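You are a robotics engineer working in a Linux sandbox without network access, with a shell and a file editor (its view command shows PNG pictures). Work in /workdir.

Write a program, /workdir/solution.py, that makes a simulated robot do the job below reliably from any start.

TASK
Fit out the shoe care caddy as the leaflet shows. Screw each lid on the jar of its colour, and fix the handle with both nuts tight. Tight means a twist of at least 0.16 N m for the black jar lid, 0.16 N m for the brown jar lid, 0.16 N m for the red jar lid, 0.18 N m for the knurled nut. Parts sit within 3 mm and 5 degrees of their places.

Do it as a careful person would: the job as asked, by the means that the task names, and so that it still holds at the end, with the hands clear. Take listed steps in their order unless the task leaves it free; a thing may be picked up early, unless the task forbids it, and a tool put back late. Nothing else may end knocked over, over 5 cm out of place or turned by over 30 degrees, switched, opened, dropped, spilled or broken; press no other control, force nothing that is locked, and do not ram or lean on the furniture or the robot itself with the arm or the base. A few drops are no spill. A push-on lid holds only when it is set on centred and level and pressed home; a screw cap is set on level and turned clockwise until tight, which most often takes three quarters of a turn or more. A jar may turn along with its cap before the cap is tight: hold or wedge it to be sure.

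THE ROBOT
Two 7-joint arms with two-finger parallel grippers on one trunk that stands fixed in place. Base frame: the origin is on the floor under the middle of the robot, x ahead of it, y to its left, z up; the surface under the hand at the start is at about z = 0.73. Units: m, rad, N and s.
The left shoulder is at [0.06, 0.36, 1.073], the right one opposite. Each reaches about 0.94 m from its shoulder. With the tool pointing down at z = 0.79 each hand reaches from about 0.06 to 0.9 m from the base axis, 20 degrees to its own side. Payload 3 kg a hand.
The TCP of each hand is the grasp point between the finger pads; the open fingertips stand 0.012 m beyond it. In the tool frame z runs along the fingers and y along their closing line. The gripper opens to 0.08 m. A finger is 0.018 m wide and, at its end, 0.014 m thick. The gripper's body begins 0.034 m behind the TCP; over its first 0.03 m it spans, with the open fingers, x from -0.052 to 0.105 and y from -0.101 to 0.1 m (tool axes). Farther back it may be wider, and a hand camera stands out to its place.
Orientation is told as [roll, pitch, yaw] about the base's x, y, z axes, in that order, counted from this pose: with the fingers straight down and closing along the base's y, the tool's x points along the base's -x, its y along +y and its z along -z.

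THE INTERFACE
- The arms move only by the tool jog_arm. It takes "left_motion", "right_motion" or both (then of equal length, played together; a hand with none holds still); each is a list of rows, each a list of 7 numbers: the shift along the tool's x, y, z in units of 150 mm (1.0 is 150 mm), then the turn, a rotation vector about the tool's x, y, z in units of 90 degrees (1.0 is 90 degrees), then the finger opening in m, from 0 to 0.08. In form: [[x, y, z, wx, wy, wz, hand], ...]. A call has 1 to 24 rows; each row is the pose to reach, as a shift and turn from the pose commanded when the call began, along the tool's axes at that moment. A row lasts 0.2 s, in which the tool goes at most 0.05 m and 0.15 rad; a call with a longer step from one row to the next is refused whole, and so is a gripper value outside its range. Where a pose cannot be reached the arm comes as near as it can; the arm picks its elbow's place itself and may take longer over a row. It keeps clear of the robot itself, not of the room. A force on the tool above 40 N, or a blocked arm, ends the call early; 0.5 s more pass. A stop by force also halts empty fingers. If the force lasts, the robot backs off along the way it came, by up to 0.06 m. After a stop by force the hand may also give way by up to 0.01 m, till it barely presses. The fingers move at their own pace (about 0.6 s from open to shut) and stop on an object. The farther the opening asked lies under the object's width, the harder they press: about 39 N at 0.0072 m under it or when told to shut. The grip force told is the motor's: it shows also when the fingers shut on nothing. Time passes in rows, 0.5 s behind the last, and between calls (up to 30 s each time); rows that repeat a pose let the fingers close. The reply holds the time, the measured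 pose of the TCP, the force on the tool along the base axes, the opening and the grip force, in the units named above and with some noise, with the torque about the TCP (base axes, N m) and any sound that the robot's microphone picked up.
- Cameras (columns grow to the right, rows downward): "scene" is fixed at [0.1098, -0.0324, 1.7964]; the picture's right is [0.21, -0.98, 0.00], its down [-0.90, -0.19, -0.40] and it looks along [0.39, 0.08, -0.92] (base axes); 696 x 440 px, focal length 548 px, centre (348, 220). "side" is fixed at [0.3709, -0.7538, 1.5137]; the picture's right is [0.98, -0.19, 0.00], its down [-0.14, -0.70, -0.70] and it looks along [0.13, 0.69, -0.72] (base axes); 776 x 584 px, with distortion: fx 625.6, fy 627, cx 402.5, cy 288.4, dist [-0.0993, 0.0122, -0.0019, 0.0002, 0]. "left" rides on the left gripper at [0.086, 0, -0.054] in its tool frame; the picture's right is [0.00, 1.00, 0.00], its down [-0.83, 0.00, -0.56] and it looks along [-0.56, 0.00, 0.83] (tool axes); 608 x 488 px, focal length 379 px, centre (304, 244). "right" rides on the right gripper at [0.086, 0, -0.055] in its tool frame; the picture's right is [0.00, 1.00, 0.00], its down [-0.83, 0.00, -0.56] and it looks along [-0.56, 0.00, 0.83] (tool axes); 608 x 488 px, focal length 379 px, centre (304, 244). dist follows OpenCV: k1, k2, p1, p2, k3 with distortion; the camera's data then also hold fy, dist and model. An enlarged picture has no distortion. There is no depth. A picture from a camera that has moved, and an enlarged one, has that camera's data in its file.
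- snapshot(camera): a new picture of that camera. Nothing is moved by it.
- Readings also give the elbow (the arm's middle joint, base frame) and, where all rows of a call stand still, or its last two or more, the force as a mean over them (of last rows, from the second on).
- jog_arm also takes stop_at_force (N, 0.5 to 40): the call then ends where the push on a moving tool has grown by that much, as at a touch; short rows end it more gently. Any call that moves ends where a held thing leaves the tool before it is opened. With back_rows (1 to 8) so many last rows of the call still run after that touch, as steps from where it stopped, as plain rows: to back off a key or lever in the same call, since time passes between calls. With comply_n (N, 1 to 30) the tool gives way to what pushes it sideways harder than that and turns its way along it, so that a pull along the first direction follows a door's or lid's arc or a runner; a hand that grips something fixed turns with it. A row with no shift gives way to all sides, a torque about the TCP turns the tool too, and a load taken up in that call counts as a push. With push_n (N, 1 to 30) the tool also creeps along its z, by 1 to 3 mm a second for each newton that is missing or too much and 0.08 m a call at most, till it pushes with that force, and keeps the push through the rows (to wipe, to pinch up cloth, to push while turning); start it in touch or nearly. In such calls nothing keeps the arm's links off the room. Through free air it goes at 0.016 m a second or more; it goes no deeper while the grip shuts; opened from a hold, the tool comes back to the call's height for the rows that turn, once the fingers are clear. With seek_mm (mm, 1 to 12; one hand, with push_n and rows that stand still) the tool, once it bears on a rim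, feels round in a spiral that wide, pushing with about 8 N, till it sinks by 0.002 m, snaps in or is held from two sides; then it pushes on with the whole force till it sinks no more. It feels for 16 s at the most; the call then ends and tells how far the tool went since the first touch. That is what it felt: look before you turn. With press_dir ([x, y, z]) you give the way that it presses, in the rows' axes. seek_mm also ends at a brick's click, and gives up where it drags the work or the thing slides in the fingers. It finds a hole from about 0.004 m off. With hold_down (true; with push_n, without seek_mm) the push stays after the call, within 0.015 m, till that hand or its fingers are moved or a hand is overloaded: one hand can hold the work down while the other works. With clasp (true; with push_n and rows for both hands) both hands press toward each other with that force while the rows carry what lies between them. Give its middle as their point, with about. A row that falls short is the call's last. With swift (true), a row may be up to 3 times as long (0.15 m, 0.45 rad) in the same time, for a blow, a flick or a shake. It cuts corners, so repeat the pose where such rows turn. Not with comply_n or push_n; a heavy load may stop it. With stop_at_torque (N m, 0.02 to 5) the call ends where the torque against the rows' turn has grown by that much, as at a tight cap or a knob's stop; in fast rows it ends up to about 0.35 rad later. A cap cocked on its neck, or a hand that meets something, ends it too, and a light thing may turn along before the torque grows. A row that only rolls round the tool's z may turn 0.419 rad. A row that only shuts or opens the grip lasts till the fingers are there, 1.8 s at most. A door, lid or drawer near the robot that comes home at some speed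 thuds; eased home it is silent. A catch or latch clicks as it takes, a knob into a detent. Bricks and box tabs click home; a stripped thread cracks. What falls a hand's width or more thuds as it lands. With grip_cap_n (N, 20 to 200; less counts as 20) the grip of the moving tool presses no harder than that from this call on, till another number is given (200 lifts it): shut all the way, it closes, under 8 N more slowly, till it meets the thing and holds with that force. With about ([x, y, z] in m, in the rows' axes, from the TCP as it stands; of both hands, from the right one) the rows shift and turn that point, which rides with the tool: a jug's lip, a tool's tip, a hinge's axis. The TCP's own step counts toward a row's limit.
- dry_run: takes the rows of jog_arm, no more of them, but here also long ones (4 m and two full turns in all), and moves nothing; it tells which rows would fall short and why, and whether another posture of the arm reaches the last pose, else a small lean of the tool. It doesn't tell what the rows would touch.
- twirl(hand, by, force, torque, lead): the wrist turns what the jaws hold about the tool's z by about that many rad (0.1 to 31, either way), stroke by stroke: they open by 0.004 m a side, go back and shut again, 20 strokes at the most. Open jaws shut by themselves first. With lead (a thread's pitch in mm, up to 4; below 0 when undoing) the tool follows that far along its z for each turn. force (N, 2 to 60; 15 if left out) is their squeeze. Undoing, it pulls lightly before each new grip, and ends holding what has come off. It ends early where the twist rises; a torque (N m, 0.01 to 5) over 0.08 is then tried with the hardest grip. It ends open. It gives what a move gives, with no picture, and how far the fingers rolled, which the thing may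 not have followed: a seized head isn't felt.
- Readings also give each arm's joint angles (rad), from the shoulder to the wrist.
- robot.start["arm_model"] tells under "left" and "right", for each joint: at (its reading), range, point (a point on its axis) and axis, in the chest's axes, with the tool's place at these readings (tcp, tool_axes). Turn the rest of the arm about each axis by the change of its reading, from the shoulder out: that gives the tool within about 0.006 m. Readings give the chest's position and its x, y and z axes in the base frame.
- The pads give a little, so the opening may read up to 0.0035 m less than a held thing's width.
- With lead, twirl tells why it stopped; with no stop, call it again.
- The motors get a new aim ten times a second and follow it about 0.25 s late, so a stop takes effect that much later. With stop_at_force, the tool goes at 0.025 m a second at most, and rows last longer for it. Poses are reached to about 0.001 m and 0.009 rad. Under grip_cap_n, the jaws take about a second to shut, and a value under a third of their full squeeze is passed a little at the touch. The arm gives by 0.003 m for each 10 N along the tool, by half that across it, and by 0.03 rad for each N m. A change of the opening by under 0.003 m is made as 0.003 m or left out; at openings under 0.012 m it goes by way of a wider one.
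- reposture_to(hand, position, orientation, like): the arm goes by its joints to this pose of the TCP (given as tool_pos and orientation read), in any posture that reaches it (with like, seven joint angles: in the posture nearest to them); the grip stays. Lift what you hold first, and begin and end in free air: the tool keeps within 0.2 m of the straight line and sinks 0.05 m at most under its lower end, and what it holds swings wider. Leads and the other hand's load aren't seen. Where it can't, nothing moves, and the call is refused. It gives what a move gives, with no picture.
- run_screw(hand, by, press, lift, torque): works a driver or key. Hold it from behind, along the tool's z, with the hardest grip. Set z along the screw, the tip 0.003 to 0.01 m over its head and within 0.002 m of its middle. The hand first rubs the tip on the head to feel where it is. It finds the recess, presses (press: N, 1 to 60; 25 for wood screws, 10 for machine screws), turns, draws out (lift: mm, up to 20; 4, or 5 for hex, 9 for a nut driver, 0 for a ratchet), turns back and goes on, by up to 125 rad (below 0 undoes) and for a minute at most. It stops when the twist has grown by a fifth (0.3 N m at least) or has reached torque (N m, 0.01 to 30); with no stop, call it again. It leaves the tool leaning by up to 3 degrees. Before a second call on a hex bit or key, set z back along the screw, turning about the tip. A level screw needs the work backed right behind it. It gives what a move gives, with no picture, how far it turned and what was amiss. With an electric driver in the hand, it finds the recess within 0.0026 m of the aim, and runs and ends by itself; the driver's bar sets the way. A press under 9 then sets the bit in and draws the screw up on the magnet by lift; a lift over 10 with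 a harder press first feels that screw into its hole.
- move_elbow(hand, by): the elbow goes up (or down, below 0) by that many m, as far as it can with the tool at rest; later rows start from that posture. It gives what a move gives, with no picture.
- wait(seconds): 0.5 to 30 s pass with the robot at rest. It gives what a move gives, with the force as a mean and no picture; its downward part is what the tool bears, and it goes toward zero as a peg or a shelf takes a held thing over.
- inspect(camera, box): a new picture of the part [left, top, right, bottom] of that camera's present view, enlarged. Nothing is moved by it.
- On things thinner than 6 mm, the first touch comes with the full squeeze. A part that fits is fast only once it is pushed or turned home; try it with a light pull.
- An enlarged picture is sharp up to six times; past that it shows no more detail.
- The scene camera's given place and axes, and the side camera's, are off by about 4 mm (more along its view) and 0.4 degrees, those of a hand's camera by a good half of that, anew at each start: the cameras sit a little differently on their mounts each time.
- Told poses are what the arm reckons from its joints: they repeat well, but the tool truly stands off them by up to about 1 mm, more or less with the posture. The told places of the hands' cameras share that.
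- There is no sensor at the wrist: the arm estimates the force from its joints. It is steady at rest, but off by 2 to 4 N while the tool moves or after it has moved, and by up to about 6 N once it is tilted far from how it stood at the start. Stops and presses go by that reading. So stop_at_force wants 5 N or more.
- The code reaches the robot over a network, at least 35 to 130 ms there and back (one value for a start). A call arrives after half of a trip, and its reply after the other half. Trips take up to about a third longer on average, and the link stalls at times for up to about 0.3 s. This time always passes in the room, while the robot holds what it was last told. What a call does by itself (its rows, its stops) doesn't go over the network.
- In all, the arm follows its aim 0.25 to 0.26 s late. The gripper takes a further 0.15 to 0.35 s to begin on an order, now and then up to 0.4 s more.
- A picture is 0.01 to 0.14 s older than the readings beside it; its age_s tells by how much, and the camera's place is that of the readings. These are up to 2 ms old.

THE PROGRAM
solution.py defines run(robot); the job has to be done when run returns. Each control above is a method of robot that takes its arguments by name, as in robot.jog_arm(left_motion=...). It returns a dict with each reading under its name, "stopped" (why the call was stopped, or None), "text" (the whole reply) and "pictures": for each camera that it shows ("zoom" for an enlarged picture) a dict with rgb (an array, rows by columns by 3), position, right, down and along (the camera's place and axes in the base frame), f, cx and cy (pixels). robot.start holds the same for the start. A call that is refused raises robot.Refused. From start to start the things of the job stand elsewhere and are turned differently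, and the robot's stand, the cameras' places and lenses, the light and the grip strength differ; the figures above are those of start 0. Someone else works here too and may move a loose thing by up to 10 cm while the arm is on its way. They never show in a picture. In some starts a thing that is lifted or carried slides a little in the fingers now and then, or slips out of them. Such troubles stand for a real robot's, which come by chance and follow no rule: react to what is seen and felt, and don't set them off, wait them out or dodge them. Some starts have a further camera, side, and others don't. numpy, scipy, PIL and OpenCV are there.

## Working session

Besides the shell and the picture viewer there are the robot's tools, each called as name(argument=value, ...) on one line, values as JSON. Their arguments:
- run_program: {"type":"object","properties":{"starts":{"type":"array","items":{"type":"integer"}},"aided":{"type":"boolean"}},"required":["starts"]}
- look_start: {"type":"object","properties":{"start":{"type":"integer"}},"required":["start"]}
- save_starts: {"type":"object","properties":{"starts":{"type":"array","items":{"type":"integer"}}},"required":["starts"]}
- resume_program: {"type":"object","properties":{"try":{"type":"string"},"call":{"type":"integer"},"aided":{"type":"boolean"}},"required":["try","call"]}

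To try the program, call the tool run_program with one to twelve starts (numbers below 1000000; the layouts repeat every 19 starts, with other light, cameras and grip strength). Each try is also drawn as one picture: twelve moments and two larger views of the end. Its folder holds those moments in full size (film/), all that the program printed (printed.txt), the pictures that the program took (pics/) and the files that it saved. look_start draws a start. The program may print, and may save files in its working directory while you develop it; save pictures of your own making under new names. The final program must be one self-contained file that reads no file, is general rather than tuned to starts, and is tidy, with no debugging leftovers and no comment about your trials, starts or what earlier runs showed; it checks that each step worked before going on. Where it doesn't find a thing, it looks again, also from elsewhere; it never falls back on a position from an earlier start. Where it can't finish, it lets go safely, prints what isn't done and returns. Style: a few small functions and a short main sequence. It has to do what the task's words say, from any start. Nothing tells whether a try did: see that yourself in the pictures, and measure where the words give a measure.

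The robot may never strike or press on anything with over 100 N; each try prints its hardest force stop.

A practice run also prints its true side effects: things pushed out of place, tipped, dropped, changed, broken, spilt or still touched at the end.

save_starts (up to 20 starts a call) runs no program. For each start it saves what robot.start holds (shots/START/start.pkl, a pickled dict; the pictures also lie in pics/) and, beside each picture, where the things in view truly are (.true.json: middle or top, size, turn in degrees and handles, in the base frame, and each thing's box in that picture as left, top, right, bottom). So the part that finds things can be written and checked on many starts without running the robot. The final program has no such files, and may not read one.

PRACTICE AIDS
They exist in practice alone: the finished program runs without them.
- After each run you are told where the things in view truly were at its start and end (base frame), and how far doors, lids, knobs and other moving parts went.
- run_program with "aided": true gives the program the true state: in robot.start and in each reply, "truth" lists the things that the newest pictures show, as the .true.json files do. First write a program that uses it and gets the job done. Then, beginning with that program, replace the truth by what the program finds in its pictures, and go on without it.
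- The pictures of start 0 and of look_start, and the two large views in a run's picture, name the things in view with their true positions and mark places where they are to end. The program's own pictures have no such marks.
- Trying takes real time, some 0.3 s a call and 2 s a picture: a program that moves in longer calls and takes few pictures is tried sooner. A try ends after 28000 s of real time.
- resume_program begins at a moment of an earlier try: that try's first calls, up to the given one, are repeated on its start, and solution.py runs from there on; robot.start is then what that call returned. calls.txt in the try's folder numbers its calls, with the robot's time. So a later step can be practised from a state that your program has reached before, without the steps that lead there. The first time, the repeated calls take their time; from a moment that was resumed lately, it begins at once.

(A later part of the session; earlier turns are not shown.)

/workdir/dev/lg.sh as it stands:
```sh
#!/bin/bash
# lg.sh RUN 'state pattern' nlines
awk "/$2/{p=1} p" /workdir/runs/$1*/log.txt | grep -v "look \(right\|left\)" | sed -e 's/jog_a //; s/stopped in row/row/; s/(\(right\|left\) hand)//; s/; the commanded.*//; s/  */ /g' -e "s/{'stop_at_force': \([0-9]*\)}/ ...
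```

resume_program(try="032_start40", call=829, aided=true)

```text
start 40: the program ran to its end; ended at 3110 s after 745 calls; force stops 2, the hardest at 40 N; side effects: none; picture: runs/033_start40/film.png
truly, at the start (base frame, m): long divider middle [0.391, 0.041, 0.763], turned -90.0 degrees; short divider middle [0.423, -0.164, 0.763], turned -90.0 degrees; short divider middle [0.423, -0.206, 0.763], turned -90.0 degrees; short divider middle [0.423, -0.248, 0.763], turned -90.0 degrees; black cream jar middle [0.649, 0.39, 0.76], turned -2.0 degrees; black cream dauber middle [0.338, -0.184, 0.789], turned -90.0 degrees; brown cream jar middle [0.476, 0.407, 0.766], turned -166.0 degrees; brown cream dauber middle [0.338, -0.239, 0.789], turned -90.0 degrees; red cream jar middle [0.379, 0.365, 0.766], turned -4.0 degrees; red cream dauber middle [0.338, -0.294, 0.789], turned -90.0 degrees; dauber block middle [0.592, -0.16, 0.763], turned -170.0 degrees; shine sponge middle [0.677, -0.058, 0.754], turned 63.0 degrees; horsehair brush middle [0.573, -0.299, 0.763], turned 127.0 degrees; caddy handle middle [0.335, 0.041, 0.748], turned -90.0 degrees; black jar lid middle [0.626, 0.274, 0.747], turned -95.0 degrees; brown jar lid middle [0.515, 0.263, 0.748], turned -172.0 degrees
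truly, at the end (base frame, m): long divider middle [0.522, 0.042, 0.771], turned -90.0 degrees; short divider middle [0.49, 0.111, 0.771], turned -90.0 degrees; short divider middle [0.49, 0.043, 0.771], turned -90.0 degrees; short divider middle [0.489, -0.027, 0.771], turned -90.0 degrees; black cream jar middle [0.491, 0.146, 0.774], turned 82.0 degrees; black cream dauber middle [0.554, 0.159, 0.809], turned -44.0 degrees; brown cream jar middle [0.49, 0.077, 0.774], turned -79.0 degrees; brown cream dauber middle [0.553, 0.125, 0.809], turned -61.0 degrees; red cream jar middle [0.489, 0.008, 0.774], turned 58.0 degrees; red cream dauber middle [0.554, 0.092, 0.809], turned -82.0 degrees; dauber block middle [0.553, 0.125, 0.771], turned -89.0 degrees; shine sponge middle [0.491, -0.06, 0.773], turned 89.0 degrees; horsehair brush middle [0.555, -0.01, 0.771], turned 89.0 degrees; caddy handle middle [0.521, 0.042, 0.866], turned -90.0 degrees; black jar lid middle [0.491, 0.146, 0.795], turned 172.0 degrees; brown jar lid middle [0.49, 0.077, 0.795], turned 149.0 degrees
1388s; the red dauber does not go in | the red dauber is not where it should be | the red dauber needs another hold | the red dauber did not get there: stopped in row 3 (right hand): the held thing left the t | the red dauber is not where it should be | nudge [2.8 2.4 0.4] [-0.  0.  0.] | nudge [2.6 3.2 0.6] [-0.  0.  0.] | nudge [2.5 3.  0.5] [-0.  0.  0.] | red dauber: 3.8/0.0 | nudge [-2.9 -1.5  0.4] [-0.   0.   1.5] | nudge [-3.7 -1.  -0.4] [ 0.1 -0.   1.5] | nudge [-3.3 -0.9 -0.4] [ 0.1 -0.1  1.1] | sponge: 2.1/0.4 | nudge [-1.4  4.9 -0.4] [0.  0.1 1.4] | brush: 0.7/0.5 | black dauber: 2.3/0.1 | brown dauber: 2.3/0.2 | nudge [2.  3.2 0.6] [-0.   0.1  0. ] | nudge [1.5 3.4 1.7] [-0. -0.  0.]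 | nudge [1.2 3.5 2. ] [-0.  0.  0.] | red dauber: 3.9/0.0 | handle: 0.6/0.6 | nut: 0.8/0.0 | the left arm was stopped on its way: stopped (left hand): the arm was blocked; the command | the left arm was stopped on its way: stopped (left hand): the arm was blocked (hand on som | the left arm was stopped on its way: stopped (left hand): the arm was blocked (hand on som | the left arm was stopped on its way: stopped (left hand): the arm was blocked (hand on som | the left arm was stopped on its way: stopped (left hand): the arm was blocked; the command | the left arm was stopped on its way: stopped (left hand): the arm was blocked (hand on som | the left arm was stopped on its way: stopped (left hand): the arm was blocked; the command | the left arm was stopped on its way: stopped (left hand): the arm was blocked; the command | the left arm was stopped on its way: stopped (left hand): the arm was blocked; the command | Stopping: the nut could not be fitted. Not done: nut.
```

```bash
cd /workdir; dev/lg.sh 033_start40 'STATE' 135 190 | grep -v "repos"
```

```text
STATE 829 red dauber
 #831 r t=1488 [ 501.9 -186.3 949.5] [ 0. 0. -1.1] F [0 1 1] op=80.0 
 #834 r t=1491 [ 574.6 -220.3 950. ] [0. 0.5 0. ] F [0 1 3] op=80.0 
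 #837 r t=1494 [ 481.1 -220.6 950.6] [0. 0. 0.01] F [1 1 0] op=80.0 
 #840 r t=1498 [ 505.4 -256.1 950.2] [0. 0. 1.2] F [1 0 1] op=80.0 
 #843 r t=1501 [ 533.7 -233.8 950.2] [0. 0.1 2.4] F [1 0 1] op=80.0 
 fit CADDY n=5 r=2 share=0.86 [ 1.1 0.8 -1. 3. -1.3 -0.1]
 locate red dauber 0.18 [ 74. -243. 47.] [-0.06 0.03 1. ] 3s
 spot red dauber guess [ 2. -261.] reach 0.11 but [] -> 0.73 [ 27. -266. 9.] [ 0.06 -0.99 0.08] 10s
== red dauber right pass cost=5.8 hold=1.25 w=0.012 take [ 33. -263. 17. -46. -96. 367.] put False 24s
 #845 r t=1533 [ 533.8 -233.9 970.2] [-0. 0.1 2.4] F [ 1 1 -1] op=19.6 
 #847 r t=1538 [ 537.1 -220.4 877.7] [-0.07 -0.09 0.37] F [1 1 1] op=19.6 
 #849 r t=1539 [ 544.2 -222. 818.9] [-0.06 -0.09 0.37] F [1 1 2] op=19.6 
 fit DAUBER n=2 r=6 share=0.79 [-0.2 -0.1 -0.1 -0.1 0.2 -1. ]
 fit DAUBER n=2 r=6 share=0.79 [ 0.3 0.1 -0.2 -6.9 6.1 -2.2]
 #851 r t=1543 [ 549. -223.3 759.4] [-0.06 -0.09 0.36] F [0 1 3] op=19.6 sf8 
 #852 r t=1544 [ 548.9 -223.4 759.3] [-0.06 -0.09 0.36] F [0 1 3] op=10.6 
 fit DAUBER n=1 r=2 share=0.71 [ 0.8 1. 0.3 -0.3 2.7 4.8]
 fit DAUBER n=1 r=6 share=0.74 [ -0. 1.2 0.3 -1.8 -32.9 11.5]
 arch z [ 82. 81. 78. 73. 75. 67. 212.]
 #854 r t=1557 [386.9 -42.5 850.4] [ 0.13 -0.44 1.15] F [ 2 -2 0] op=10.5 
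 #855 r t=1560 [ 406.6 38.7 1001.7] [-0. -0.79 1.57] F [ 0 -1 -1] op=10.5 
 #857 r t=1562 [ 407.4 39.3 1001.9] [-0. -0.79 1.57] F [ 0 -2 -1] op=10.5 
 fit DAUBER n=1 r=2 share=0.75 [ 0.1 -0.1 -0.1 0.1 1.6 1.2]
 fit DAUBER n=1 r=6 share=0.71 [ -1.2 -0. 0.6 0.5 -41.1 3.4]
 #859 l t=1564 [ 419.7 340.1 1249.9] [0.01 0. 0. ] F [ 0 0 -1] op=35.8 
 #861 l t=1568 [ 406.3 150.4 1101.6] [ 0. -0.79 -1.57] F [-2 0 0] op=35.8 
 #863 l t=1569 [ 407.8 108.8 1058.2] [ 0.01 -0.79 -1.58] F [-4 -1 -2] op=35.8 
 fit DAUBER n=2 r=6 share=0.81 [-1.1 0.3 -0.1 -0.4 0. -5.7]
 fit DAUBER n=2 r=6 share=0.88 [ -1.1 -1.5 0.9 -21.4 7.4 0. ]
 #865 l t=1573 [ 406.5 65.7 1016.1] [-0. -0.81 -1.57] F [-2 2 1] op=35.8 sf8 
 #866 l t=1574 [ 406.6 65.9 1015.8] [-0.01 -0.81 -1.56] F [ 0 0 -1] op=21.7 
 fit DAUBER n=1 r=2 share=0.80 [-0.5 -0.2 -0.2 -1.2 -1.5 0. ]
 fit DAUBER n=1 r=6 share=0.78 [ 1.5 -0.1 -4.1 -0.9 -32.1 0.3]
 #868 r t=1576 [ 407.6 39.3 1001.8] [-0. -0.79 1.57] F [ 2 -1 -1] op=18.4 
 #869 r t=1578 [ 407.6 -45.7 1086.4] [-0. -0.79 1.57] F [ 1 1 -1] op=18.4 
 #870 r t=1579 [ 407.8 -46. 1086.3] [-0. -0.79 1.57] F [ 1 1 -1] op=80.0 
 #872 r t=1585 [ 329.7 -660.1 1119.9] [ 0. 0. -0.] F [1 1 1] op=80.0 
 arch z [214. 87. 81. 76. 74. 72. 64.]
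 #873 l t=1590 [523.4 85.3 896.9] [-0.08 -0.14 -1.36] F [0 0 0] op=21.7 
 #874 l t=1592 [555.4 93.5 889. ] [-0. 0. -1.3] F [ 1 -1 -1] op=21.7 
 #876 l t=1594 [555.6 93. 889.1] [-0. 0. -1.31] F [ 0 1 -2] op=21.7 
 fit DAUBER n=1 r=2 share=0.70 [ 0. -0.5 -0. 3.3 0.4 -0. ]
 fit DAUBER n=1 r=6 share=0.78 [ -4. -1. 1.5 10.2 -22.9 -0. ]
 fit CADDY n=2 r=2 share=0.82 [-1.1 -0.6 0.6 -1.3 -0.4 -0.2]
 #878 l t=1595 [553.9 95.6 891. ] [ 0. 0.02 -1.3 ] F [1 0 1] op=21.7 
 #879 l t=1596 [554.3 94.6 883. ] [ 0. 0.02 -1.31] F [1 0 2] op=21.7 
 #880 l t=1597 [553.1 95.2 883. ] [ 0. 0.03 -1.31] F [ 0 -1 1] op=21.7 
 #881 l t=1598 [554. 95.5 882.9] [ 0.01 0.02 -1.3 ] F [3 1 0] op=21.7 
 #882 l t=1599 [554. 95.6 876.7] [ 0. 0.02 -1.3 ] F [ 0 -1 2] op=21.7 sf10 row 3 : TOUCH
 #883 l t=1616 [555. 92.5 874.7] [ 0.02 0.03 -1.32] F [4 1 7] op=21.6 {'push_n': 10, 'seek_mm': 3} 
 #884 l t=1617 [554. 92.2 874.9] [ 0.01 0.03 -1.3 ] F [3 0 4] op=21.6 
 #885 l t=1618 [552.8 92.3 889.2] [ 0.01 0.03 -1.3 ] F [0 1 1] op=21.6 
 fit DAUBER n=1 r=2 share=0.64 [ 0.8 -0. -0.2 1.2 1.6 0. ]
 fit DAUBER n=1 r=6 share=0.78 [ 3. 0. -3.9 1. 8.7 -0. ]
 fit CADDY n=1 r=2 share=0.81 [-0.2 0.1 -0. -0.5 -0.2 0.1]
 #887 l t=1619 [554.8 92.8 887.6] [ 0.01 0.02 -1.31] F [-1 0 2] op=21.6 
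 #888 l t=1620 [554.5 93.6 878.9] [ 0.01 0.02 -1.3 ] F [2 1 2] op=21.6 
 #889 l t=1621 [553.6 92.2 878.8] [ 0.01 0.02 -1.3 ] F [0 0 0] op=21.6 
 #890 l t=1622 [554.9 93.9 879.8] [ 0.01 0.02 -1.31] F [ 1 -1 -1] op=21.6 
 #891 l t=1623 [554.7 93.7 874.8] [ 0.01 0.02 -1.31] F [0 0 3] op=21.6 sf10 row 3 : TOUCH
 #892 l t=1640 [553.6 95.5 872.6] [ 0.01 0.01 -1.29] F [-2 -2 8] op=21.5 {'push_n': 10, 'seek_mm': 3} 
 #893 l t=1641 [553.3 96.5 872.7] [ 0.01 0.01 -1.31] F [ 1 -4 5] op=21.5 
 #894 l t=1642 [553.1 97.7 885.5] [ 0.01 0.02 -1.31] F [2 1 0] op=21.5 
 fit DAUBER n=1 r=2 share=0.60 [ 0.2 -0.3 -0.1 1.6 1.4 -0. ]
 fit DAUBER n=1 r=6 share=0.69 [ -0.7 -0.4 -3.2 5.4 -20.6 0. ]
 fit CADDY n=1 r=2 share=0.81 [ 0.1 -0.6 0.1 -0.6 -0.5 0.3]
 #896 l t=1643 [554. 91.5 884.6] [ 0.01 0.04 -1.31] F [ 1 -1 1] op=21.5 
 #897 l t=1644 [554.7 91.5 875.9] [ 0.02 0.04 -1.3 ] F [2 0 2] op=21.5 
 #898 l t=1645 [554.5 91.9 876.6] [ 0.01 0.04 -1.31] F [ 1 -1 -1] op=21.5 
 #899 l t=1646 [554.3 91.7 876.5] [ 0.02 0.04 -1.31] F [0 1 0] op=21.5 
 #900 l t=1648 [555. 91.7 872.2] [ 0.02 0.04 -1.31] F [2 0 1] op=21.5 sf10 row 4 : TOUCH
 #901 l t=1665 [556.2 90.7 869.7] [ 0.02 0.04 -1.34] F [2 1 7] op=21.5 {'push_n': 10, 'seek_mm': 3} 
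 #902 l t=1666 [555.8 90.3 869.7] [ 0.02 0.04 -1.32] F [ 1 -2 3] op=21.5 
 #903 l t=1667 [555.8 90. 882.7] [ 0.02 0.04 -1.32] F [ 0 0 -2] op=21.5 
 fit DAUBER n=1 r=2 share=0.63 [ 0.1 -0.2 -0.2 0.4 -0.3 -0. ]
 fit DAUBER n=1 r=6 share=0.75 [ 2.6 -0.5 -4.2 8. 9.5 0.2]
## the red dauber does not go in
 #905 r t=1668 [ 330.2 -660. 1120.6] [ 0. 0. -0.] F [0 0 2] op=80.0 
 #906 l t=1670 [555.9 90. 882.7] [ 0.02 0.04 -1.32] F [ 0 0 -2] op=21.5 
 arch z [67. 73. 73. 73. 73. 58. 58.]
 #907 l t=1676 [399.1 38.8 874. ] [ 0.02 0.02 -1.55] F [1 0 1] op=21.5 
 #908 l t=1677 [393.2 38.3 874.7] [ 0.02 0.02 -1.56] F [ 2 -1 1] op=21.5 
 #910 l t=1678 [392.1 37.9 857. ] [ 0.02 0.02 -1.57] F [ 1 -1 -1] op=21.5 
 fit DAUBER n=1 r=2 share=0.58 [ 0.3 -0. -0.1 1.8 1.2 0.1]
 fit DAUBER n=1 r=6 share=0.83 [ 9.7 0.6 0.4 -6.5 113.7 0.2]
 #912 l t=1681 [393.2 37.2 818.3] [ 0.01 -0.07 -1.57] F [ 1 -1 1] op=21.5 sf10 row 10 : TOUCH
 #913 l t=1682 [393.2 37.2 818.3] [ 0.01 -0.07 -1.57] F [1 0 1] op=29.3 
 #914 l t=1684 [392.2 41.8 868. ] [ 0.01 -0.07 -1.57] F [ 0 -2 0] op=29.3 
 #916 l t=1685 [392. 46. 938.2] [ 0.01 -0.08 -1.57] F [0 0 1] op=29.3 
 fit DAUBER n=2 r=6 share=0.57 [ 3.7 -4.1 0. -0.1 -0.7 54.5]
 fit DAUBER n=2 r=6 share=0.50 [ 3.8 -3.2 2.2 -14. -38.3 -9.8]
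 #918 l t=1687 [392. 46. 938.1] [ 0.01 -0.08 -1.57] F [0 0 1] op=37.2 
 #919 l t=1688 [390.6 50.4 998.7] [ 0.01 -0.08 -1.57] F [0 0 0] op=37.2 
== red dauber left insert cost=1.5 hold=0.00 w=0.022 take [ -121. -4. 86. 1. -0. -2038.] put [ 37. 52. 102. 3. 2. -1834.] 1s
 #920 l t=1690 [390.5 50.3 998.6] [ 0.01 -0.08 -1.57] F [ 0 -1 0] op=37.2 
 #922 l t=1692 [396.8 37. 947.2] [-0. -0. -2.03] F [1 0 0] op=37.2 
 #924 l t=1693 [396.6 37.1 887.8] [ 0. 0. -2.04] F [-1 -1 -1] op=37.2 
 fit DAUBER n=2 r=6 share=0.31 [-0.6 0. -0. -0.1 -0.2 0.7]
 fit DAUBER n=2 r=6 share=0.31 [-0.7 -0.2 -0.8 4.3 -3.3 4. ]
## the red dauber is not where it should be
 #926 r t=1695 [ 330.1 -660.1 1120.6] [ 0. 0. -0.] F [0 2 1] op=80.0 
 #927 l t=1696 [396.7 37.2 887.9] [ 0. 0. -2.04] F [-1 -1 -1] op=37.2 
 #928 l t=1698 [396.7 37.1 887.9] [ 0. 0. -2.04] F [ 0 -1 -1] op=45.1 
 #929 l t=1699 [397.2 37.3 947.4] [ 0. 0. -2.04] F [ 1 -1 0] op=45.1 
 #931 l t=1705 [377.2 1.9 949.9] [ 0. -0. 1.1] F [0 0 0] op=45.1 
 #934 l t=1709 [451. 35.5 949.7] [0. 0.5 0. ] F [ 1 0 -1] op=45.1 
 #937 l t=1712 [358.7 36.7 950. ] [ 0. -0. 0.01] F [0 1 1] op=45.1 
 #940 l t=1715 [382. 71.9 949.6] [ 0. -0. -1.2] F [1 0 0] op=45.1 
 #943 l t=1718 [412.1 49.6 949.4] [ 0. 0.1 -2.4] F [0 0 2] op=45.1 
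 fit CADDY n=5 r=2 share=0.86 [ 0.1 0.2 -0.4 -0.7 0.3 -0.6]
 locate red dauber 0.17 [-119. -76. 52.] [-0.01 0. 1. ] 4s
 spot red dauber guess [-121. -4.] reach 0.11 but [] -> 0.71 [-116. -46. 10.] [ 0.55 -0.83 0.09] 12s
== red dauber right pass cost=6.2 hold=1.25 w=0.012 take [-117. -53. 18. -222. -102. 1675.] put False 40s
 #945 l t=1750 [411.9 49.5 969.4] [ 0. 0.1 -2.4] F [ 0 -2 0] op=80.0 
 #947 l t=1754 [ 418.4 339.8 1249.1] [-0. 0. -0.] F [ 2 1 -1] op=80.0 
 #948 r t=1756 [ 330.1 -660.1 1120.6] [ 0. 0. -0.] F [1 2 2] op=19.6 
 #950 r t=1760 [375.5 -5.5 876.8] [-0.2 0.08 1.68] F [0 0 2] op=19.6 
 #952 r t=1762 [387.8 -9.4 817.7] [-0.2 0.09 1.68] F [0 0 1] op=19.6 
```

```bash
cd /workdir; ls runs/033_start40/pics | head -5; cat dev/pics.py; cd dev; export PYTHONPATH=.:$PYTHONPATH; python3 pics.py 033_start40 3 0.75 864 867 875 877 886 895 904 909 911
```

```text
1002_left.json
1002_left.png
1005_left.json
1005_left.png
1013_right.json
import sys,glob,re,numpy as np,cv2
from PIL import Image
# usage: pics.py RUN cols scale call...  (pictures of the given snapshot calls, by log numbering)
run=glob.glob(f'/workdir/runs/{sys.argv[1]}*')[0]; cols=int(sys.argv[2]); sc=float(sys.argv[3])
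looks=[int(m.group(1)) for l in open(run+'/log.txt') for m in [re.match(r' #(\d+) look',l)] if m]
files=sorted(glob.glob(run+'/pics/*.png'),key=lambda f:int(f.split('/')[-1].split('_')[0]))[-len(looks):]
ims=[]
for c in sys.argv[4:]:
    f=files[looks.index(int(c))]; im=np.array(Image.open(f).convert('RGB')); im=(255*(im/255.)**0.7).astype(np.uint8)
    im=cv2.resize(im,None,fx=sc,fy=sc,interpolation=cv2.INTER_AREA if sc<1 else cv2.INTER_CUBIC); cv2.putText(im,c,(5,20),0,0.6,(255,255,0),2); ims.append(im)
h,w=ims[0].shape[:2]; W=np.zeros((h*((len(ims)+cols-1)//cols),w*cols,3),np.uint8)
for k,i in enumerate(ims): W[h*(k//cols):h*(k//cols)+h,w*(k%cols):w*(k%cols)+w]=i
Image.fromarray(W).save('/tmp/p.png')
```

View /tmp/p.png

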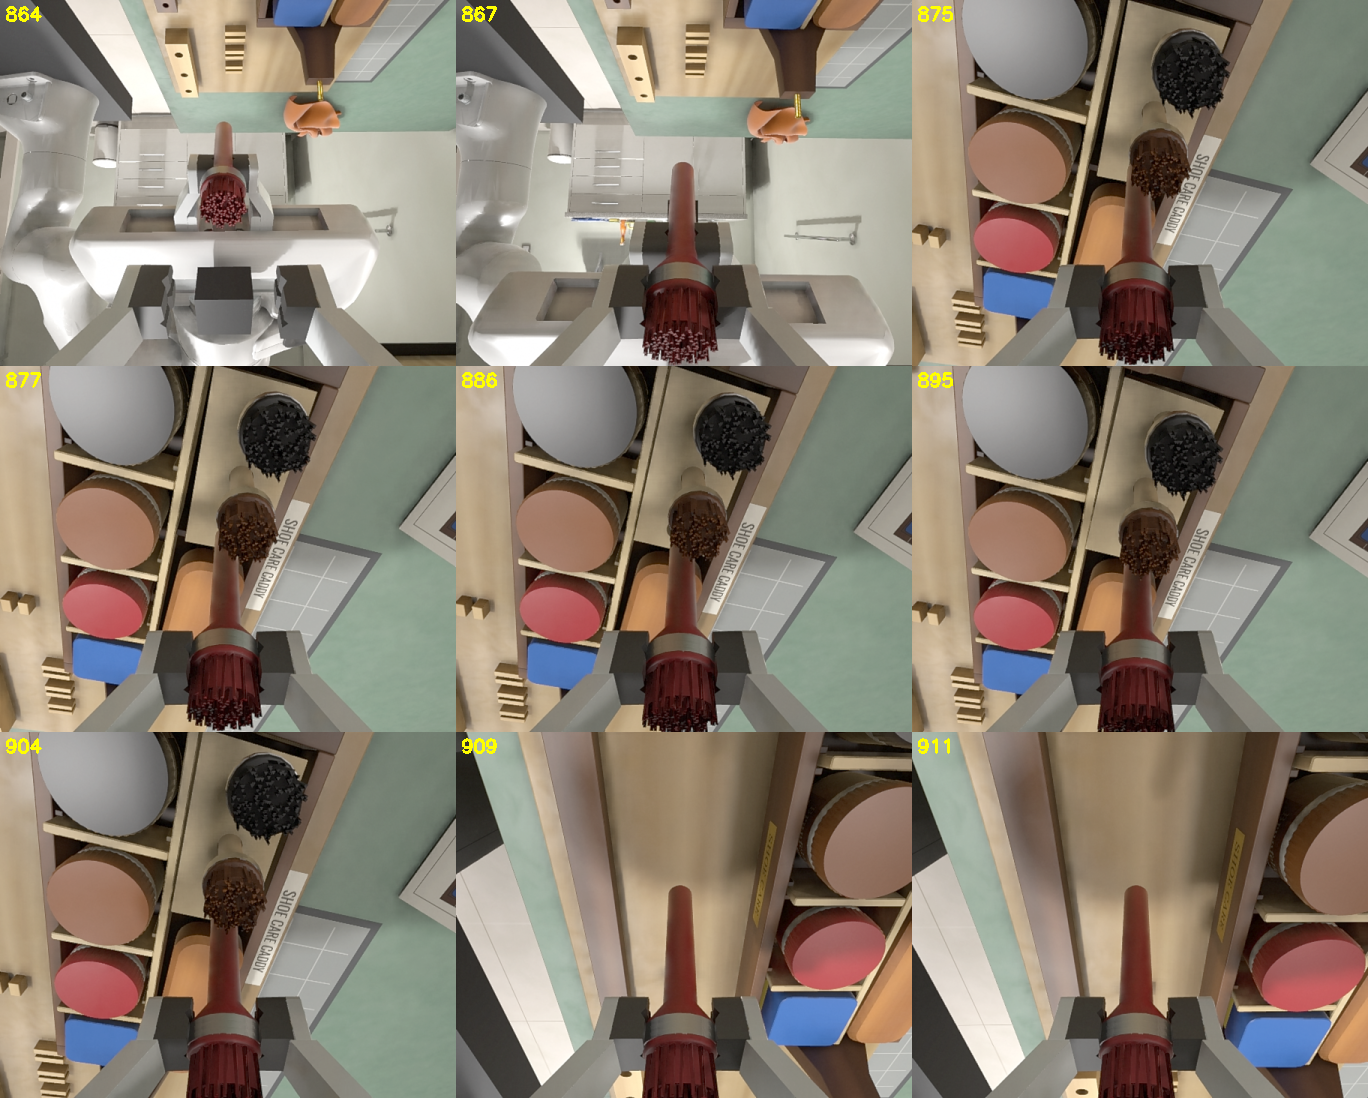

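```bash
cd /workdir; dev/lg.sh 033_start40 '#952 ' 2000 170 | grep -v "repos\|op=80.0 $\|op=45.1 $\|fit CADDY\|locate" | head -75
```

```text
 #952 r t=1762 [387.8 -9.4 817.7] [-0.2 0.09 1.68] F [0 0 1] op=19.6 
 fit DAUBER n=2 r=6 share=0.66 [ 1.7 0.8 -0.1 -0. 0. -7.3]
 fit DAUBER n=2 r=6 share=0.76 [ 2.1 2. -4. -9.1 7.1 -4.2]
## the red dauber needs another hold
 #954 r t=1763 [387.7 -9.4 817.7] [-0.2 0.09 1.68] F [0 0 1] op=19.6 
 #955 r t=1765 [387.7 -9.4 817.7] [-0.2 0.09 1.68] F [0 0 1] op=27.6 
 #956 r t=1766 [375.5 -5.9 876.3] [-0.2 0.09 1.68] F [1 1 0] op=27.6 
== red dauber right pass cost=6.4 hold=1.85 w=0.012 take [ -117. -45. 19. 275. -3. -1429.] put False 25s
 #958 r t=1793 [375.7 -5.9 970.9] [-0.2 0.09 1.68] F [1 1 2] op=19.6 
 #960 r t=1800 [379.2 -27.9 877.4] [ 0.19 0.16 -1.42] F [1 1 1] op=19.6 
 #962 r t=1801 [390.8 -15.8 818.7] [ 0.19 0.16 -1.41] F [1 0 0] op=19.6 
 fit DAUBER n=2 r=6 share=0.70 [ 0. -1.7 0.1 -0. -0. 4.9]
 fit DAUBER n=2 r=6 share=0.78 [-0.9 -0.3 4.1 21.6 -0.1 7.3]
 #964 r t=1805 [399.7 -5.2 764. ] [ 0.19 0.17 -1.42] F [1 1 1] op=19.6 sf8 
 #965 r t=1806 [399.7 -5.5 765.3] [ 0.19 0.17 -1.42] F [0 0 4] op=9.6 
 fit DAUBER n=1 r=2 share=0.78 [ 0.7 0.1 -0. -0.3 1. 1.3]
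 fit DAUBER n=1 r=6 share=0.79 [ 1.2 0.2 -0.8 -0.8 12.2 4.6]
 arch z [ 58. 62. 60. 60. 59. 58. 208.]
 #967 r t=1814 [399.6 -6.6 802.7] [ 0.19 0.18 -1.42] F [1 1 0] op=0.0 row 3 : the held thing left the tool
## the red dauber did not get there: row 3 : the held thing left the tool
 #969 r t=1817 [399.5 -6.6 802.5] [ 0.19 0.18 -1.42] F [0 1 1] op=0.0 
 #970 r t=1819 [399.5 -6.6 802.5] [ 0.19 0.18 -1.42] F [1 1 0] op=7.9 
 #971 r t=1820 [390.1 -18.2 860.4] [ 0.19 0.18 -1.42] F [ 1 0 -1] op=7.9 
 #972 r t=1821 [390.3 -18.4 970.1] [ 0.19 0.18 -1.42] F [ 1 0 -1] op=7.9 
 #974 r t=1827 [396. 33.9 950.3] [ 0. 0. -1.4] F [2 1 0] op=7.9 
 #977 r t=1832 [456.2 -4.3 950. ] [ 0. 0.5 -0. ] F [1 1 2] op=7.9 
 #980 r t=1835 [363.9 -4.1 950.1] [-0.01 0. 0. ] F [1 0 1] op=7.9 
 #983 r t=1838 [388.2 -39.4 950.3] [-0. 0. 1.2] F [2 1 2] op=7.9 
 #986 r t=1842 [416.6 -17.5 950.3] [-0. 0.1 2.39] F [1 1 2] op=7.9 
 spot red dauber guess [-115. -44.] reach 0.11 but [] -> 0.70 [-92. -40. 9.] [0.29 0.95 0.1 ] 13s
== red dauber None lay cost=inf 16s
 #991 l t=1879 [ 418.3 339.8 1249.1] [-0. 0. -0.] F [ 1 1 -1] op=0.0 
 #993 l t=1885 [425.5 -0.7 831.1] [-0. 0. -3.14] F [-1 0 -1] op=0.0 
 #994 l t=1888 [425.4 -0.6 775.7] [-0. 0. -3.14] F [0 0 0] op=0.0 sf8 
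 #995 l t=1890 [425.5 -0.6 769.8] [ 0. 0. -3.14] F [0 0 4] op=0.0 
 #996 l t=1891 [425.6 -0.5 769.8] [ 0. 0. -3.14] F [-1 1 7] op=0.0 
 #997 l t=1892 [425.6 -0.5 769.8] [ 0. 0. -3.14] F [0 0 5] op=0.0 
 #998 l t=1894 [424.8 29.8 768.5] [-0. 0. -3.14] F [0 1 1] op=0.0 sf15 
 #999 l t=1895 [425.5 29.4 770.1] [ 0.01 0. -3.14] F [ 2 -1 1] op=0.0 
 #1000 l t=1896 [425.4 29.6 769.9] [-0. 0. 3.14] F [0 1 1] op=0.0 
 #1001 l t=1897 [425.4 29.5 769.9] [-0. 0. -3.14] F [1 0 0] op=0.0 
 #1002 l t=1897 [425.4 29.2 780.5] [-0. 0. -3.14] F [0 0 0] op=0.0 
 #1003 l t=1899 [425.2 29.4 790.7] [-0. 0. -3.14] F [1 1 1] op=59.8 
 #1004 l t=1900 [425.4 29.6 840.3] [-0. 0. -3.14] F [ 1 -2 -2] op=59.8 
 #1006 l t=1902 [424.9 30.6 910.4] [-0. 0. -3.14] F [-1 -1 -2] op=59.8 
 fit DAUBER n=2 r=6 share=0.21 [ 0.1 -0.2 -0. -0. 0. 2.1]
 fit DAUBER n=2 r=6 share=0.24 [-1. -1.8 -2.6 -2.3 3.4 8.5]
## the red dauber is not where it should be
 #1009 l t=1905 [424.9 30.5 910.3] [-0. 0. -3.14] F [-1 -1 -2] op=59.8 
 #1010 l t=1906 [425. 30.5 910.3] [-0. 0. -3.14] F [-1 -1 -2] op=67.9 
 #1011 l t=1907 [424.5 30. 970.6] [-0. 0. -3.14] F [-1 -2 -1] op=67.9 
 #1013 l t=1915 [406.2 -6.1 949.8] [-0. 0. 1.1] F [0 0 1] op=67.9 
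 #1016 l t=1919 [479.6 29.1 950.2] [0. 0.5 0. ] F [0 2 1] op=67.9 
 #1019 l t=1922 [386.4 29.9 950.2] [ 0. -0. -0.] F [1 1 2] op=67.9 
 #1022 l t=1925 [411.5 65.5 948.7] [ 0. 0. -1.2] F [ 0 -1 1] op=67.9 
 #1025 l t=1928 [440.1 42.5 949.5] [ 0. 0.1 -2.4] F [1 2 0] op=67.9 
 spot red dauber guess [-92. -10.] reach 0.11 but [] -> 0.67 [-94. -37. 9.] [-0.11 -0.99 0.08] 11s
 spot red dauber guess [-92. -10.] reach 1.00 but ['nut'] -> 0.75 [-94. -37. 9.] [ 0.49 -0.87 0.1 ] 35s
 spot red dauber guess [-94. -37.] reach 0.11 but [] -> 0.70 [-92. -36. 9.] [-0.68 0.73 0.09] 12s
== red dauber None lay cost=inf 16s
 #1076 r t=2066 [438.2 -10.5 969.4] [0. 0.1 2.4] F [0 0 1] op=0.0 
 #1078 r t=2072 [424.2 4.3 831.5] [-0. -0. 0.] F [1 1 1] op=0.0 
 #1079 r t=2075 [423.3 4.7 775. ] [0. 0. 0.] F [2 0 2] op=0.0 sf8 
 #1080 r t=2077 [423.4 4.7 769.6] [0. 0. 0.] F [1 0 4] op=0.0 
 #1081 r t=2078 [423.6 4.8 769.6] [0. 0. 0.] F [1 0 7] op=0.0 
 #1082 r t=2079 [423.3 4.7 769.5] [0. 0. 0.] F [1 0 8] op=0.0 
 #1083 r t=2081 [422.8 34.4 768.5] [0. 0. 0.] F [ 2 -3 7] op=0.0 sf15 
 #1084 r t=2082 [422.7 35.3 768.4] [0. 0. 0.] F [ 2 -2 5] op=0.0 
 #1085 r t=2083 [423.5 34.9 768.6] [0. 0. 0.] F [1 1 2] op=0.0 
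 #1086 r t=2084 [423.7 34.4 769.9] [ 0.01 -0. 0. ] F [1 1 0] op=0.0 
 #1087 r t=2084 [423.2 35.2 780.1] [ 0.01 -0. 0. ] F [2 0 0] op=0.0 
 #1088 r t=2086 [423.3 35.3 790.1] [ 0.01 -0.01 0. ] F [1 0 0] op=60.0 
 #1089 r t=2087 [423. 34.6 840.6] [ 0.01 -0. 0. ] F [1 1 0] op=60.0 
 #1091 r t=2088 [423.4 33.6 910.2] [ 0.01 -0.01 0. ] F [1 0 1] op=60.0 
 fit DAUBER n=2 r=6 share=0.46 [ -3. -1.7 -0.1 -0. -0. -15.7]
```

```bash
cd /workdir; grep -n "STATE" runs/033_start40/log.txt; n=$(grep -n "STATE.*nut" runs/033_start40/log.txt | tail -1 | cut -d: -f1); tail -n +$n runs/033_start40/log.txt | grep -v " look " | head -60 | cut -c1-250
```

```text
1:STATE 829 red dauber
504:STATE 1201 sponge
572:STATE 1255 brush
594:STATE 1271 black dauber
596:STATE 1271 brown dauber
598:STATE 1271 red dauber
664:STATE 1323 handle
707:STATE 1352 nut
788:STATE 1395 nut
STATE 1395 nut
 #1396 repos l t=2713 [309.6 342.1 970.3] [0.  0.  1.4] F [-1 -3  2] op=38.9  
 #1397 jog_a l t=2714 [309.3 341.  950.2] [0.  0.  1.4] F [-1  0  1] op=38.9  
 #1399 repos l t=2717 [371.4 379.5 970.2] [0.  0.5 0. ] F [-1  0  1] op=38.9  
 #1400 jog_a l t=2718 [371.2 379.6 949. ] [0.  0.5 0. ] F [1 1 1] op=38.9  
 #1402 repos l t=2722 [302.3 415.1 970.3] [-0.  -0.  -1.2] F [-1 -2  3] op=38.9  
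 #1403 jog_a l t=2723 [303.3 416.1 949.1] [-0.  -0.  -1.2] F [2 0 0] op=38.9  
 #1405 repos l t=2725 [331.1 393.5 970. ] [ 0.   0.1 -2.4] F [-2  0 -1] op=38.9  
 #1406 jog_a l t=2726 [331.5 392.6 949.4] [-0.   0.1 -2.4] F [ 0 -2  1] op=38.9  
   fit CADDY n=4 r=2 share=0.89 [ 1.   0.4 -0.4 -1.3 -2.   3.2]
  locate nut 0.43 [-220.  408.   -0.] [ 0.15 -0.74  0.65] 4s
  spot nut guess [-217.  402.] reach 0.07 but [] -> 0.44 [-220.  406.    2.] [-0.56  0.14 -0.81] 11s
 #1408 jog_a l t=2738 [331.4 392.6 969.4] [-0.   0.1 -2.4] F [ 1 -2  1] op=79.5  
 #1409 repos l t=2746 [483.4  -4.5 972.7] [0.  0.  1.1] F [2 0 1] op=79.5  
 #1410 jog_a l t=2747 [483.8  -5.4 973.4] [0.  0.  1.1] F [0 0 0] op=79.5  
 #1412 repos l t=2750 [563.1  41.  970.6] [-0.   0.5 -0. ] F [1 1 0] op=79.5  
 #1413 jog_a l t=2751 [562.3  39.8 970.8] [-0.   0.5 -0. ] F [2 0 2] op=79.5  
 #1415 repos l t=2753 [456.5  41.1 973. ] [-0.   -0.01 -0.  ] F [-2  0  2] op=79.5  
 #1416 jog_a l t=2754 [457.   42.2 972.9] [ 0.01 -0.   -0.  ] F [ 0 -1  0] op=79.5  
 #1418 repos l t=2756 [489.7  89.6 972. ] [-0.   0.  -1.2] F [0 2 2] op=79.5  
 #1419 jog_a l t=2758 [490.3  89.7 971. ] [ 0.01  0.   -1.19] F [ 0 -1  1] op=79.5  
 #1421 repos l t=2760 [530.5  60.9 976.9] [-0.   0.1 -2.4] F [0 2 2] op=79.5  
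 #1422 jog_a l t=2761 [530.8  59.8 976.9] [ 0.   0.1 -2.4] F [1 1 1] op=79.5  
 #1424 repos l t=2766 [ 398.8  227.4 1049.9] [-0.   0.   1.1] F [ 1 -2  1] op=79.5  
 #1425 jog_a l t=2767 [ 398.3  227.1 1049.8] [0.   0.01 1.11] F [ 0 -1  0] op=79.5  
 #1427 repos l t=2770 [ 423.7  319.5 1067.6] [ 0.    0.25 -0.  ] F [ 1 -1  2] op=79.5  
 #1428 jog_a l t=2771 [ 423.9  317.9 1065.9] [0.01 0.25 0.  ] F [1 0 1] op=79.5  
 #1430 repos l t=2773 [ 344.7  320.7 1051. ] [-0. -0.  0.] F [-2  1  2] op=79.5  
 #1431 jog_a l t=2774 [ 345.   319.8 1051.7] [ 0.01 -0.    0.  ] F [0 0 1] op=79.5  
 #1433 repos l t=2776 [ 408.3  415.4 1051.7] [ 0.   0.  -1.2] F [-1 -1  0] op=79.5  
 #1434 jog_a l t=2777 [ 408.6  414.3 1050.6] [ 0.  -0.  -1.2] F [-1 -1  2] op=79.5  
 #1436 repos l t=2779 [ 498.8  367.1 1059. ] [-0.   0.1 -2.4] F [ 0 -4  1] op=79.5  
 #1437 jog_a l t=2780 [ 498.8  366.2 1059.1] [-0.    0.1  -2.39] F [ 0 -3  2] op=79.5  
   fit CADDY n=10 r=2 share=0.82 [-1.2 -0.3  0.4 -0.3  3.3 -3.3]
  locate nut 0.44 [-218.  401.   -0.] [0.21 0.26 0.94] 9s
  spot nut guess [-217.  402.] reach 1.00 but [] -> 0.45 [-217.  402.    1.] [-0.06  0.07  1.  ] 22s
 #1439 jog_a l t=2804 [ 498.8  366.2 1059.1] [-0.    0.1  -2.39] F [ 0 -3  2] op=79.5  
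 #1440 repos l t=2808 [ 419.3  340.2 1250.2] [-0.  0. -0.] F [-2 -1 -2] op=79.5  
 #1441 jog_a l t=2809 [ 419.6  340.3 1249.3] [-0.  0. -0.] F [-2 -1  1] op=79.5  
 #1442 jog_a r t=2810 [ 330.  -660.1 1119.8] [-0. -0.  0.] F [2 0 0] op=80.0  
 #1443 repos r t=2814 [483.4  85.8 970.3] [-0.   0.  -1.1] F [2 0 1] op=80.0  
 #1444 jog_a r t=2815 [482.5  86.3 967.3] [ 0.   -0.01 -1.1 ] F [1 0 2] op=80.0  
 #1446 repos r t=2818 [562.5  41.7 969.8] [-0.   0.5  0. ] F [1 1 1] op=80.0  
 #1447 jog_a r t=2819 [562.7  41.5 967.3] [-0.   0.5  0. ] F [1 0 2] op=80.0  
 #1449 repos r t=2821 [454.9  40.1 970.7] [ 0.  0. -0.] F [3 0 0] op=80.0  
 #1450 jog_a r t=2822 [454.6  40.  967.8] [ 0.  0. -0.] F [2 0 1] op=80.0  
 #1452 repos r t=2824 [487.8  -8.2 969.8] [0.  0.  1.2] F [1 0 1] op=80.0  
 #1453 jog_a r t=2826 [488.5  -7.  968.1] [ 0.   -0.01  1.2 ] F [ 2 -1  1] op=80.0  
 #1455 repos r t=2828 [529.9  19.4 971.8] [0.  0.1 2.4] F [1 0 0] op=80.0  
 #1456 jog_a r t=2829 [529.8  19.3 971.9] [-0.   0.1  2.4] F [0 0 0] op=80.0  
 #1458 repos r t=2834 [ 402.4 -146.5 1050.1] [ 0.   0.  -1.1] F [ 1  1 -1] op=80.0  
 #1459 jog_a r t=2835 [ 401.8 -146.4 1050.2] [-0.   0.  -1.1] F [ 1  0 -1] op=80.0  
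 #1461 repos r t=2838 [ 424.7 -238.6 1065.3] [0.   0.25 0.  ] F [2 1 0] op=80.0  
 #1462 jog_a r t=2839 [ 424.7 -238.7 1065.3] [0.   0.25 0.  ] F [2 1 0] op=80.0  
 #1464 repos r t=2840 [ 346.1 -238.5 1050.6] [0. 0. 0.] F [3 2 0] op=80.0  
 #1465 jog_a r t=2841 [ 345.  -238.7 1050.4] [-0. -0.  0.] F [2 2 0] op=80.0  
 #1467 repos r t=2844 [ 411.8 -333.5 1049.7] [0.  0.  1.2] F [1 1 0] op=80.0  
 #1468 jog_a r t=2845 [ 411.8 -333.5 1049.9] [0.  0.  1.2] F [1 1 0] op=80.0  
 #1470 repos r t=2848 [ 501.5 -285.  1059.4] [0.   0.09 2.4 ] F [0 0 0] op=80.0  
 #1471 jog_a r t=2849 [ 501.5 -286.2 1059.3] [0.   0.09 2.4 ] F [0 0 0] op=80.0  
```

```bash
cd /workdir; n=$(grep -n "#1471 " runs/033_start40/log.txt | tail -1 | cut -d: -f1); tail -n +$n runs/033_start40/log.txt | grep -v " look " | grep -n -B3 -A2 "stopped\|spot nut" | head -70 | cut -c1-260; cd dev;  export PYTHONPATH=.:$PYTHONPATH; python3 pics.py 033_start40 2 1 1398 1401 1404 1407
```

```text
1- #1471 jog_a r t=2849 [ 501.5 -286.2 1059.3] [0.   0.09 2.4 ] F [0 0 0] op=80.0  
2-   fit CADDY n=10 r=2 share=0.84 [ 1.3  1.2 -0.8  0.7 -1.6 -0. ]
3-  locate nut 0.25 [-210.  392.   -6.] [-0.1   0.16  0.98] 6s
4:  spot nut guess [-217.  402.] reach 1.00 but [] -> 0.49 [ 192. -109.   -8.] [-0.67 -0.12  0.73] 19s
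5- #1473 repos r t=2874 [559.9 -33.9 970.3] [ 0.   0.  -1.1] F [1 0 0] op=80.0  
6- #1474 jog_a r t=2875 [558.4 -34.2 949.8] [ 0.   0.  -1.1] F [0 0 1] op=80.0  
--
14- #1486 jog_a r t=2889 [591.5 -81.9 949.8] [-0.    0.1   2.39] F [2 1 2] op=80.0  
15-   fit CADDY n=5 r=2 share=0.84 [ 0.  -0.2  0.2  0.4 -0.5  0.3]
16-  locate nut 0.17 [164. -39.  -8.] [-0.04 -0.24  0.97] 3s
17:  spot nut guess [ 192. -109.] reach 0.07 but [] -> 0.36 [ 167. -179.   10.] [ 0.88  0.33 -0.35] 11s
18- #1488 jog_a r t=2902 [591.6 -81.8 969.6] [-0.   0.1  2.4] F [1 1 0] op=80.0  
19- #1489 repos r t=2905 [ 329.8 -659.7 1120.1] [-0.  0.  0.] F [2 0 1] op=80.0  
--
30- #1504 jog_a l t=2923 [ 446.9  385.  1050.3] [-0.    0.1  -2.39] F [ 1  1 -1] op=79.5  
31-   fit CADDY n=5 r=2 share=0.86 [-1.  -0.6  0.8 -0.8  0.5 -0.1]
32-  locate nut 0.44 [-218.  401.   -1.] [0.19 0.25 0.95] 5s
33:  spot nut guess [-217.  402.] reach 1.00 but [] -> 0.66 [-218.  403.    1.] [0.39 0.92 0.02] 13s
34- #1506 repos l t=2941 [309.6 342.8 969.8] [0.  0.  1.4] F [-2  1  0] op=79.5  
35- #1507 jog_a l t=2942 [309.5 340.8 949.6] [0.  0.  1.4] F [ 1 -2  1] op=79.5  
--
41- #1516 jog_a l t=2954 [331.7 392.3 949.4] [-0.    0.09 -2.4 ] F [ 1 -2  0] op=79.5  
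42-   fit CADDY n=4 r=2 share=0.91 [ 0.7  0.1 -0.4 -1.1 -0.7  2.1]
43-  locate nut 0.43 [-219.  406.   -5.] [-0.05 -0.16  0.99] 4s
44:  spot nut guess [-218.  403.] reach 0.07 but [] -> 0.68 [-218.  404.    1.] [ 0.52  0.85 -0.  ] 9s
45-== nut left stand cost=9.1 hold=1.43 w=0.025 take [-224.  411.    8. -820.  488. 2014.] put [-195.   53.   17.  103. -781.  250.] 7s
46- #1518 jog_a l t=2971 [331.4 392.4 969.7] [ 0.   0.1 -2.4] F [ 1 -1  0] op=32.5  
47: #1519 repos l t=2976 [268.  506.6 971.6] [-0.33  0.62  1.48] F [-1 -2  1] op=32.5  stopped (left hand): the arm was blocked; the commanded pose is now the measured one
48:## the left arm was stopped on its way: stopped (left hand): the arm was blocked; the commanded pose is now the measured one
49- #1520 jog_a r t=2978 [ 329.7 -660.  1120. ] [-0. -0.  0.] F [2 0 1] op=80.0  
50- #1521 jog_a l t=2979 [268.1 506.5 971.6] [-0.34  0.62  1.47] F [-1 -2  1] op=32.5  
51- #1522 jog_a l t=2981 [268.1 506.6 971.6] [-0.34  0.62  1.47] F [-1 -2  1] op=40.5  
52: #1523 jog_a l t=2982 [267.  505.7 972. ] [-0.33  0.62  1.47] F [-2  0  1] op=40.5  stopped in row 2 (left hand): the arm was blocked (hand on something outside); the commanded pose is now the m
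53-== nut left stand cost=10.1 hold=1.43 w=0.025 take [-224.  411.    8. -820.  488. 2014.] put [-195.   53.   17.  103. -781.  250.] 7s
54- #1524 jog_a l t=2990 [267.  505.6 972.1] [-0.33  0.62  1.47] F [-2  0  1] op=32.5  
55: #1525 repos l t=2991 [266.2 494.7 972. ] [-0.31  0.64  1.52] F [0 0 0] op=32.5  stopped (left hand): the arm was blocked (hand on something outside); the commanded pose is now the measured o
56:## the left arm was stopped on its way: stopped (left hand): the arm was blocked (hand on something outside); the commanded pose is now the measured one
57- #1526 jog_a r t=2993 [ 329.6 -660.  1120. ] [-0. -0.  0.] F [ 1 -1  1] op=80.0  
58- #1527 jog_a l t=2994 [266.1 494.7 972.1] [-0.31  0.64  1.52] F [ 0  0 -1] op=32.5  
59- #1528 jog_a l t=2996 [266.1 494.7 972.1] [-0.31  0.64  1.52] F [0 0 0] op=40.5  
60: #1529 jog_a l t=2997 [260.7 505.  986.4] [-0.31  0.64  1.52] F [-3  0  0] op=40.5  stopped in row 2 (left hand): the force on the tool passed its limit at 40 N (the readings are from after the 
61-== nut left stand cost=11.1 hold=1.43 w=0.025 take [-224.  411.    8. -820.  488. 2014.] put [-195.   53.   17.  103. -781.  250.] 7s
62- #1530 jog_a l t=3005 [260.5 504.8 986.6] [-0.3   0.64  1.52] F [-2 -2  0] op=32.5  
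63: #1531 repos l t=3007 [260.5 495.3 985.2] [-0.27  0.65  1.58] F [ 0 -1  0] op=32.5  stopped (left hand): the arm was blocked (hand on something outside); the commanded pose is now the measured o
64:## the left arm was stopped on its way: stopped (left hand): the arm was blocked (hand on something outside); the commanded pose is now the measured one
65- #1532 jog_a r t=3008 [ 329.6 -660.1 1120. ] [-0. -0.  0.] F [ 1 -1  0] op=80.0  
66- #1533 jog_a l t=3010 [260.4 495.  985.2] [-0.27  0.65  1.58] F [ 0 -1  0] op=32.5  
67- #1534 jog_a l t=3011 [260.4 495.  985.2] [-0.27  0.65  1.58] F [ 0 -1  0] op=40.5  
68: #1535 jog_a l t=3012 [ 254.3  505.3 1000.6] [-0.27  0.65  1.58] F [-1 -1  0] op=40.5  stopped in row 2 (left hand): the arm was blocked; the commanded pose is now the measured one
69-== nut left stand cost=12.1 hold=1.43 w=0.025 take [-224.  411.    8. -820.  488. 2014.] put [-195.   53.   17.  103. -781.  250.] 7s
70- #1536 jog_a l t=3020 [ 254.4  504.8 1000.6] [-0.27  0.65  1.58] F [-1  0  0] op=32.5  
71: #1537 repos l t=3022 [255.6 495.  998.5] [-0.25  0.66  1.62] F [-2 -1  2] op=32.5  stopped (left hand): the arm was blocked (hand on something outside); the commanded pose is now the measured o
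72:## the left arm was stopped on its way: stopped (left hand): the arm was blocked (hand on something outside); the commanded pose is now the measured one
73- #1538 jog_a r t=3024 [ 329.6 -660.1 1120. ] [-0. -0.  0.] F [ 2 -1  0] op=80.0  
74- #1539 jog_a l t=3025 [255.5 495.1 998.5] [-0.25  0.66  1.62] F [-2 -1  2] op=32.5  
75- #1540 jog_a l t=3027 [255.5 495.1 998.5] [-0.25  0.66  1.62] F [-2 -1  2] op=40.5  
76: #1541 jog_a l t=3028 [ 248.9  505.6 1014. ] [-0.25  0.66  1.62] F [-2 -1  3] op=40.5  stopped in row 2 (left hand): the arm was blocked; the commanded pose is now the measured one
77-== nut left stand cost=13.1 hold=1.43 w=0.025 take [-224.  411.    8. -820.  488. 2014.] put [-195.   53.   17.  103. -781.  250.] 7s
78- #1542 jog_a l t=3036 [ 249.1  505.4 1014.1] [-0.25  0.66  1.62] F [-2 -1  2] op=32.5  
79: #1543 repos l t=3038 [ 250.9  496.1 1011. ] [-0.23  0.67  1.66] F [-2  1  1] op=32.5  stopped (left hand): the arm was blocked; the commanded pose is now the measured one
80:## the left arm was stopped on its way: stopped (left hand): the arm was blocked; the commanded pose is now the measured one
81- #1544 jog_a r t=3039 [ 329.7 -660.  1120. ] [-0. -0.  0.] F [ 0 -1 -1] op=80.0  
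82- #1545 jog_a l t=3040 [ 250.8  496.  1011.3] [-0.23  0.67  1.66] F [-2  0  0] op=32.5  
83- #1546 jog_a l t=3042 [ 250.8  496.  1011.3] [-0.23  0.66  1.66] F [-2  0  0] op=40.5  
84: #1547 jog_a l t=3043 [ 244.6  506.3 1026.1] [-0.23  0.66  1.66] F [0 0 1] op=40.5  stopped in row 2 (left hand): the arm was blocked; the commanded pose is now the measured one
85-== nut left stand cost=14.1 hold=1.43 w=0.025 take [-224.  411.    8. -820.  488. 2014.] put [-195.   53.   17.  103. -781.  250.] 7s
86- #1548 jog_a l t=3051 [ 244.6  505.  1026.6] [-0.23  0.67  1.66] F [-2  0  0] op=32.5  
87: #1549 repos l t=3052 [ 245.6  495.7 1024.4] [-0.23  0.67  1.67] F [-4  1  1] op=32.5  stopped (left hand): the arm was blocked (hand on something outside); the commanded pose is now the measured o
88:## the left arm was stopped on its way: stopped (left hand): the arm was blocked (hand on something outside); the commanded pose is now the measured one
89- #1550 jog_a r t=3054 [ 329.6 -659.9 1120.7] [-0. -0.  0.] F [1 0 0] op=80.0  
```

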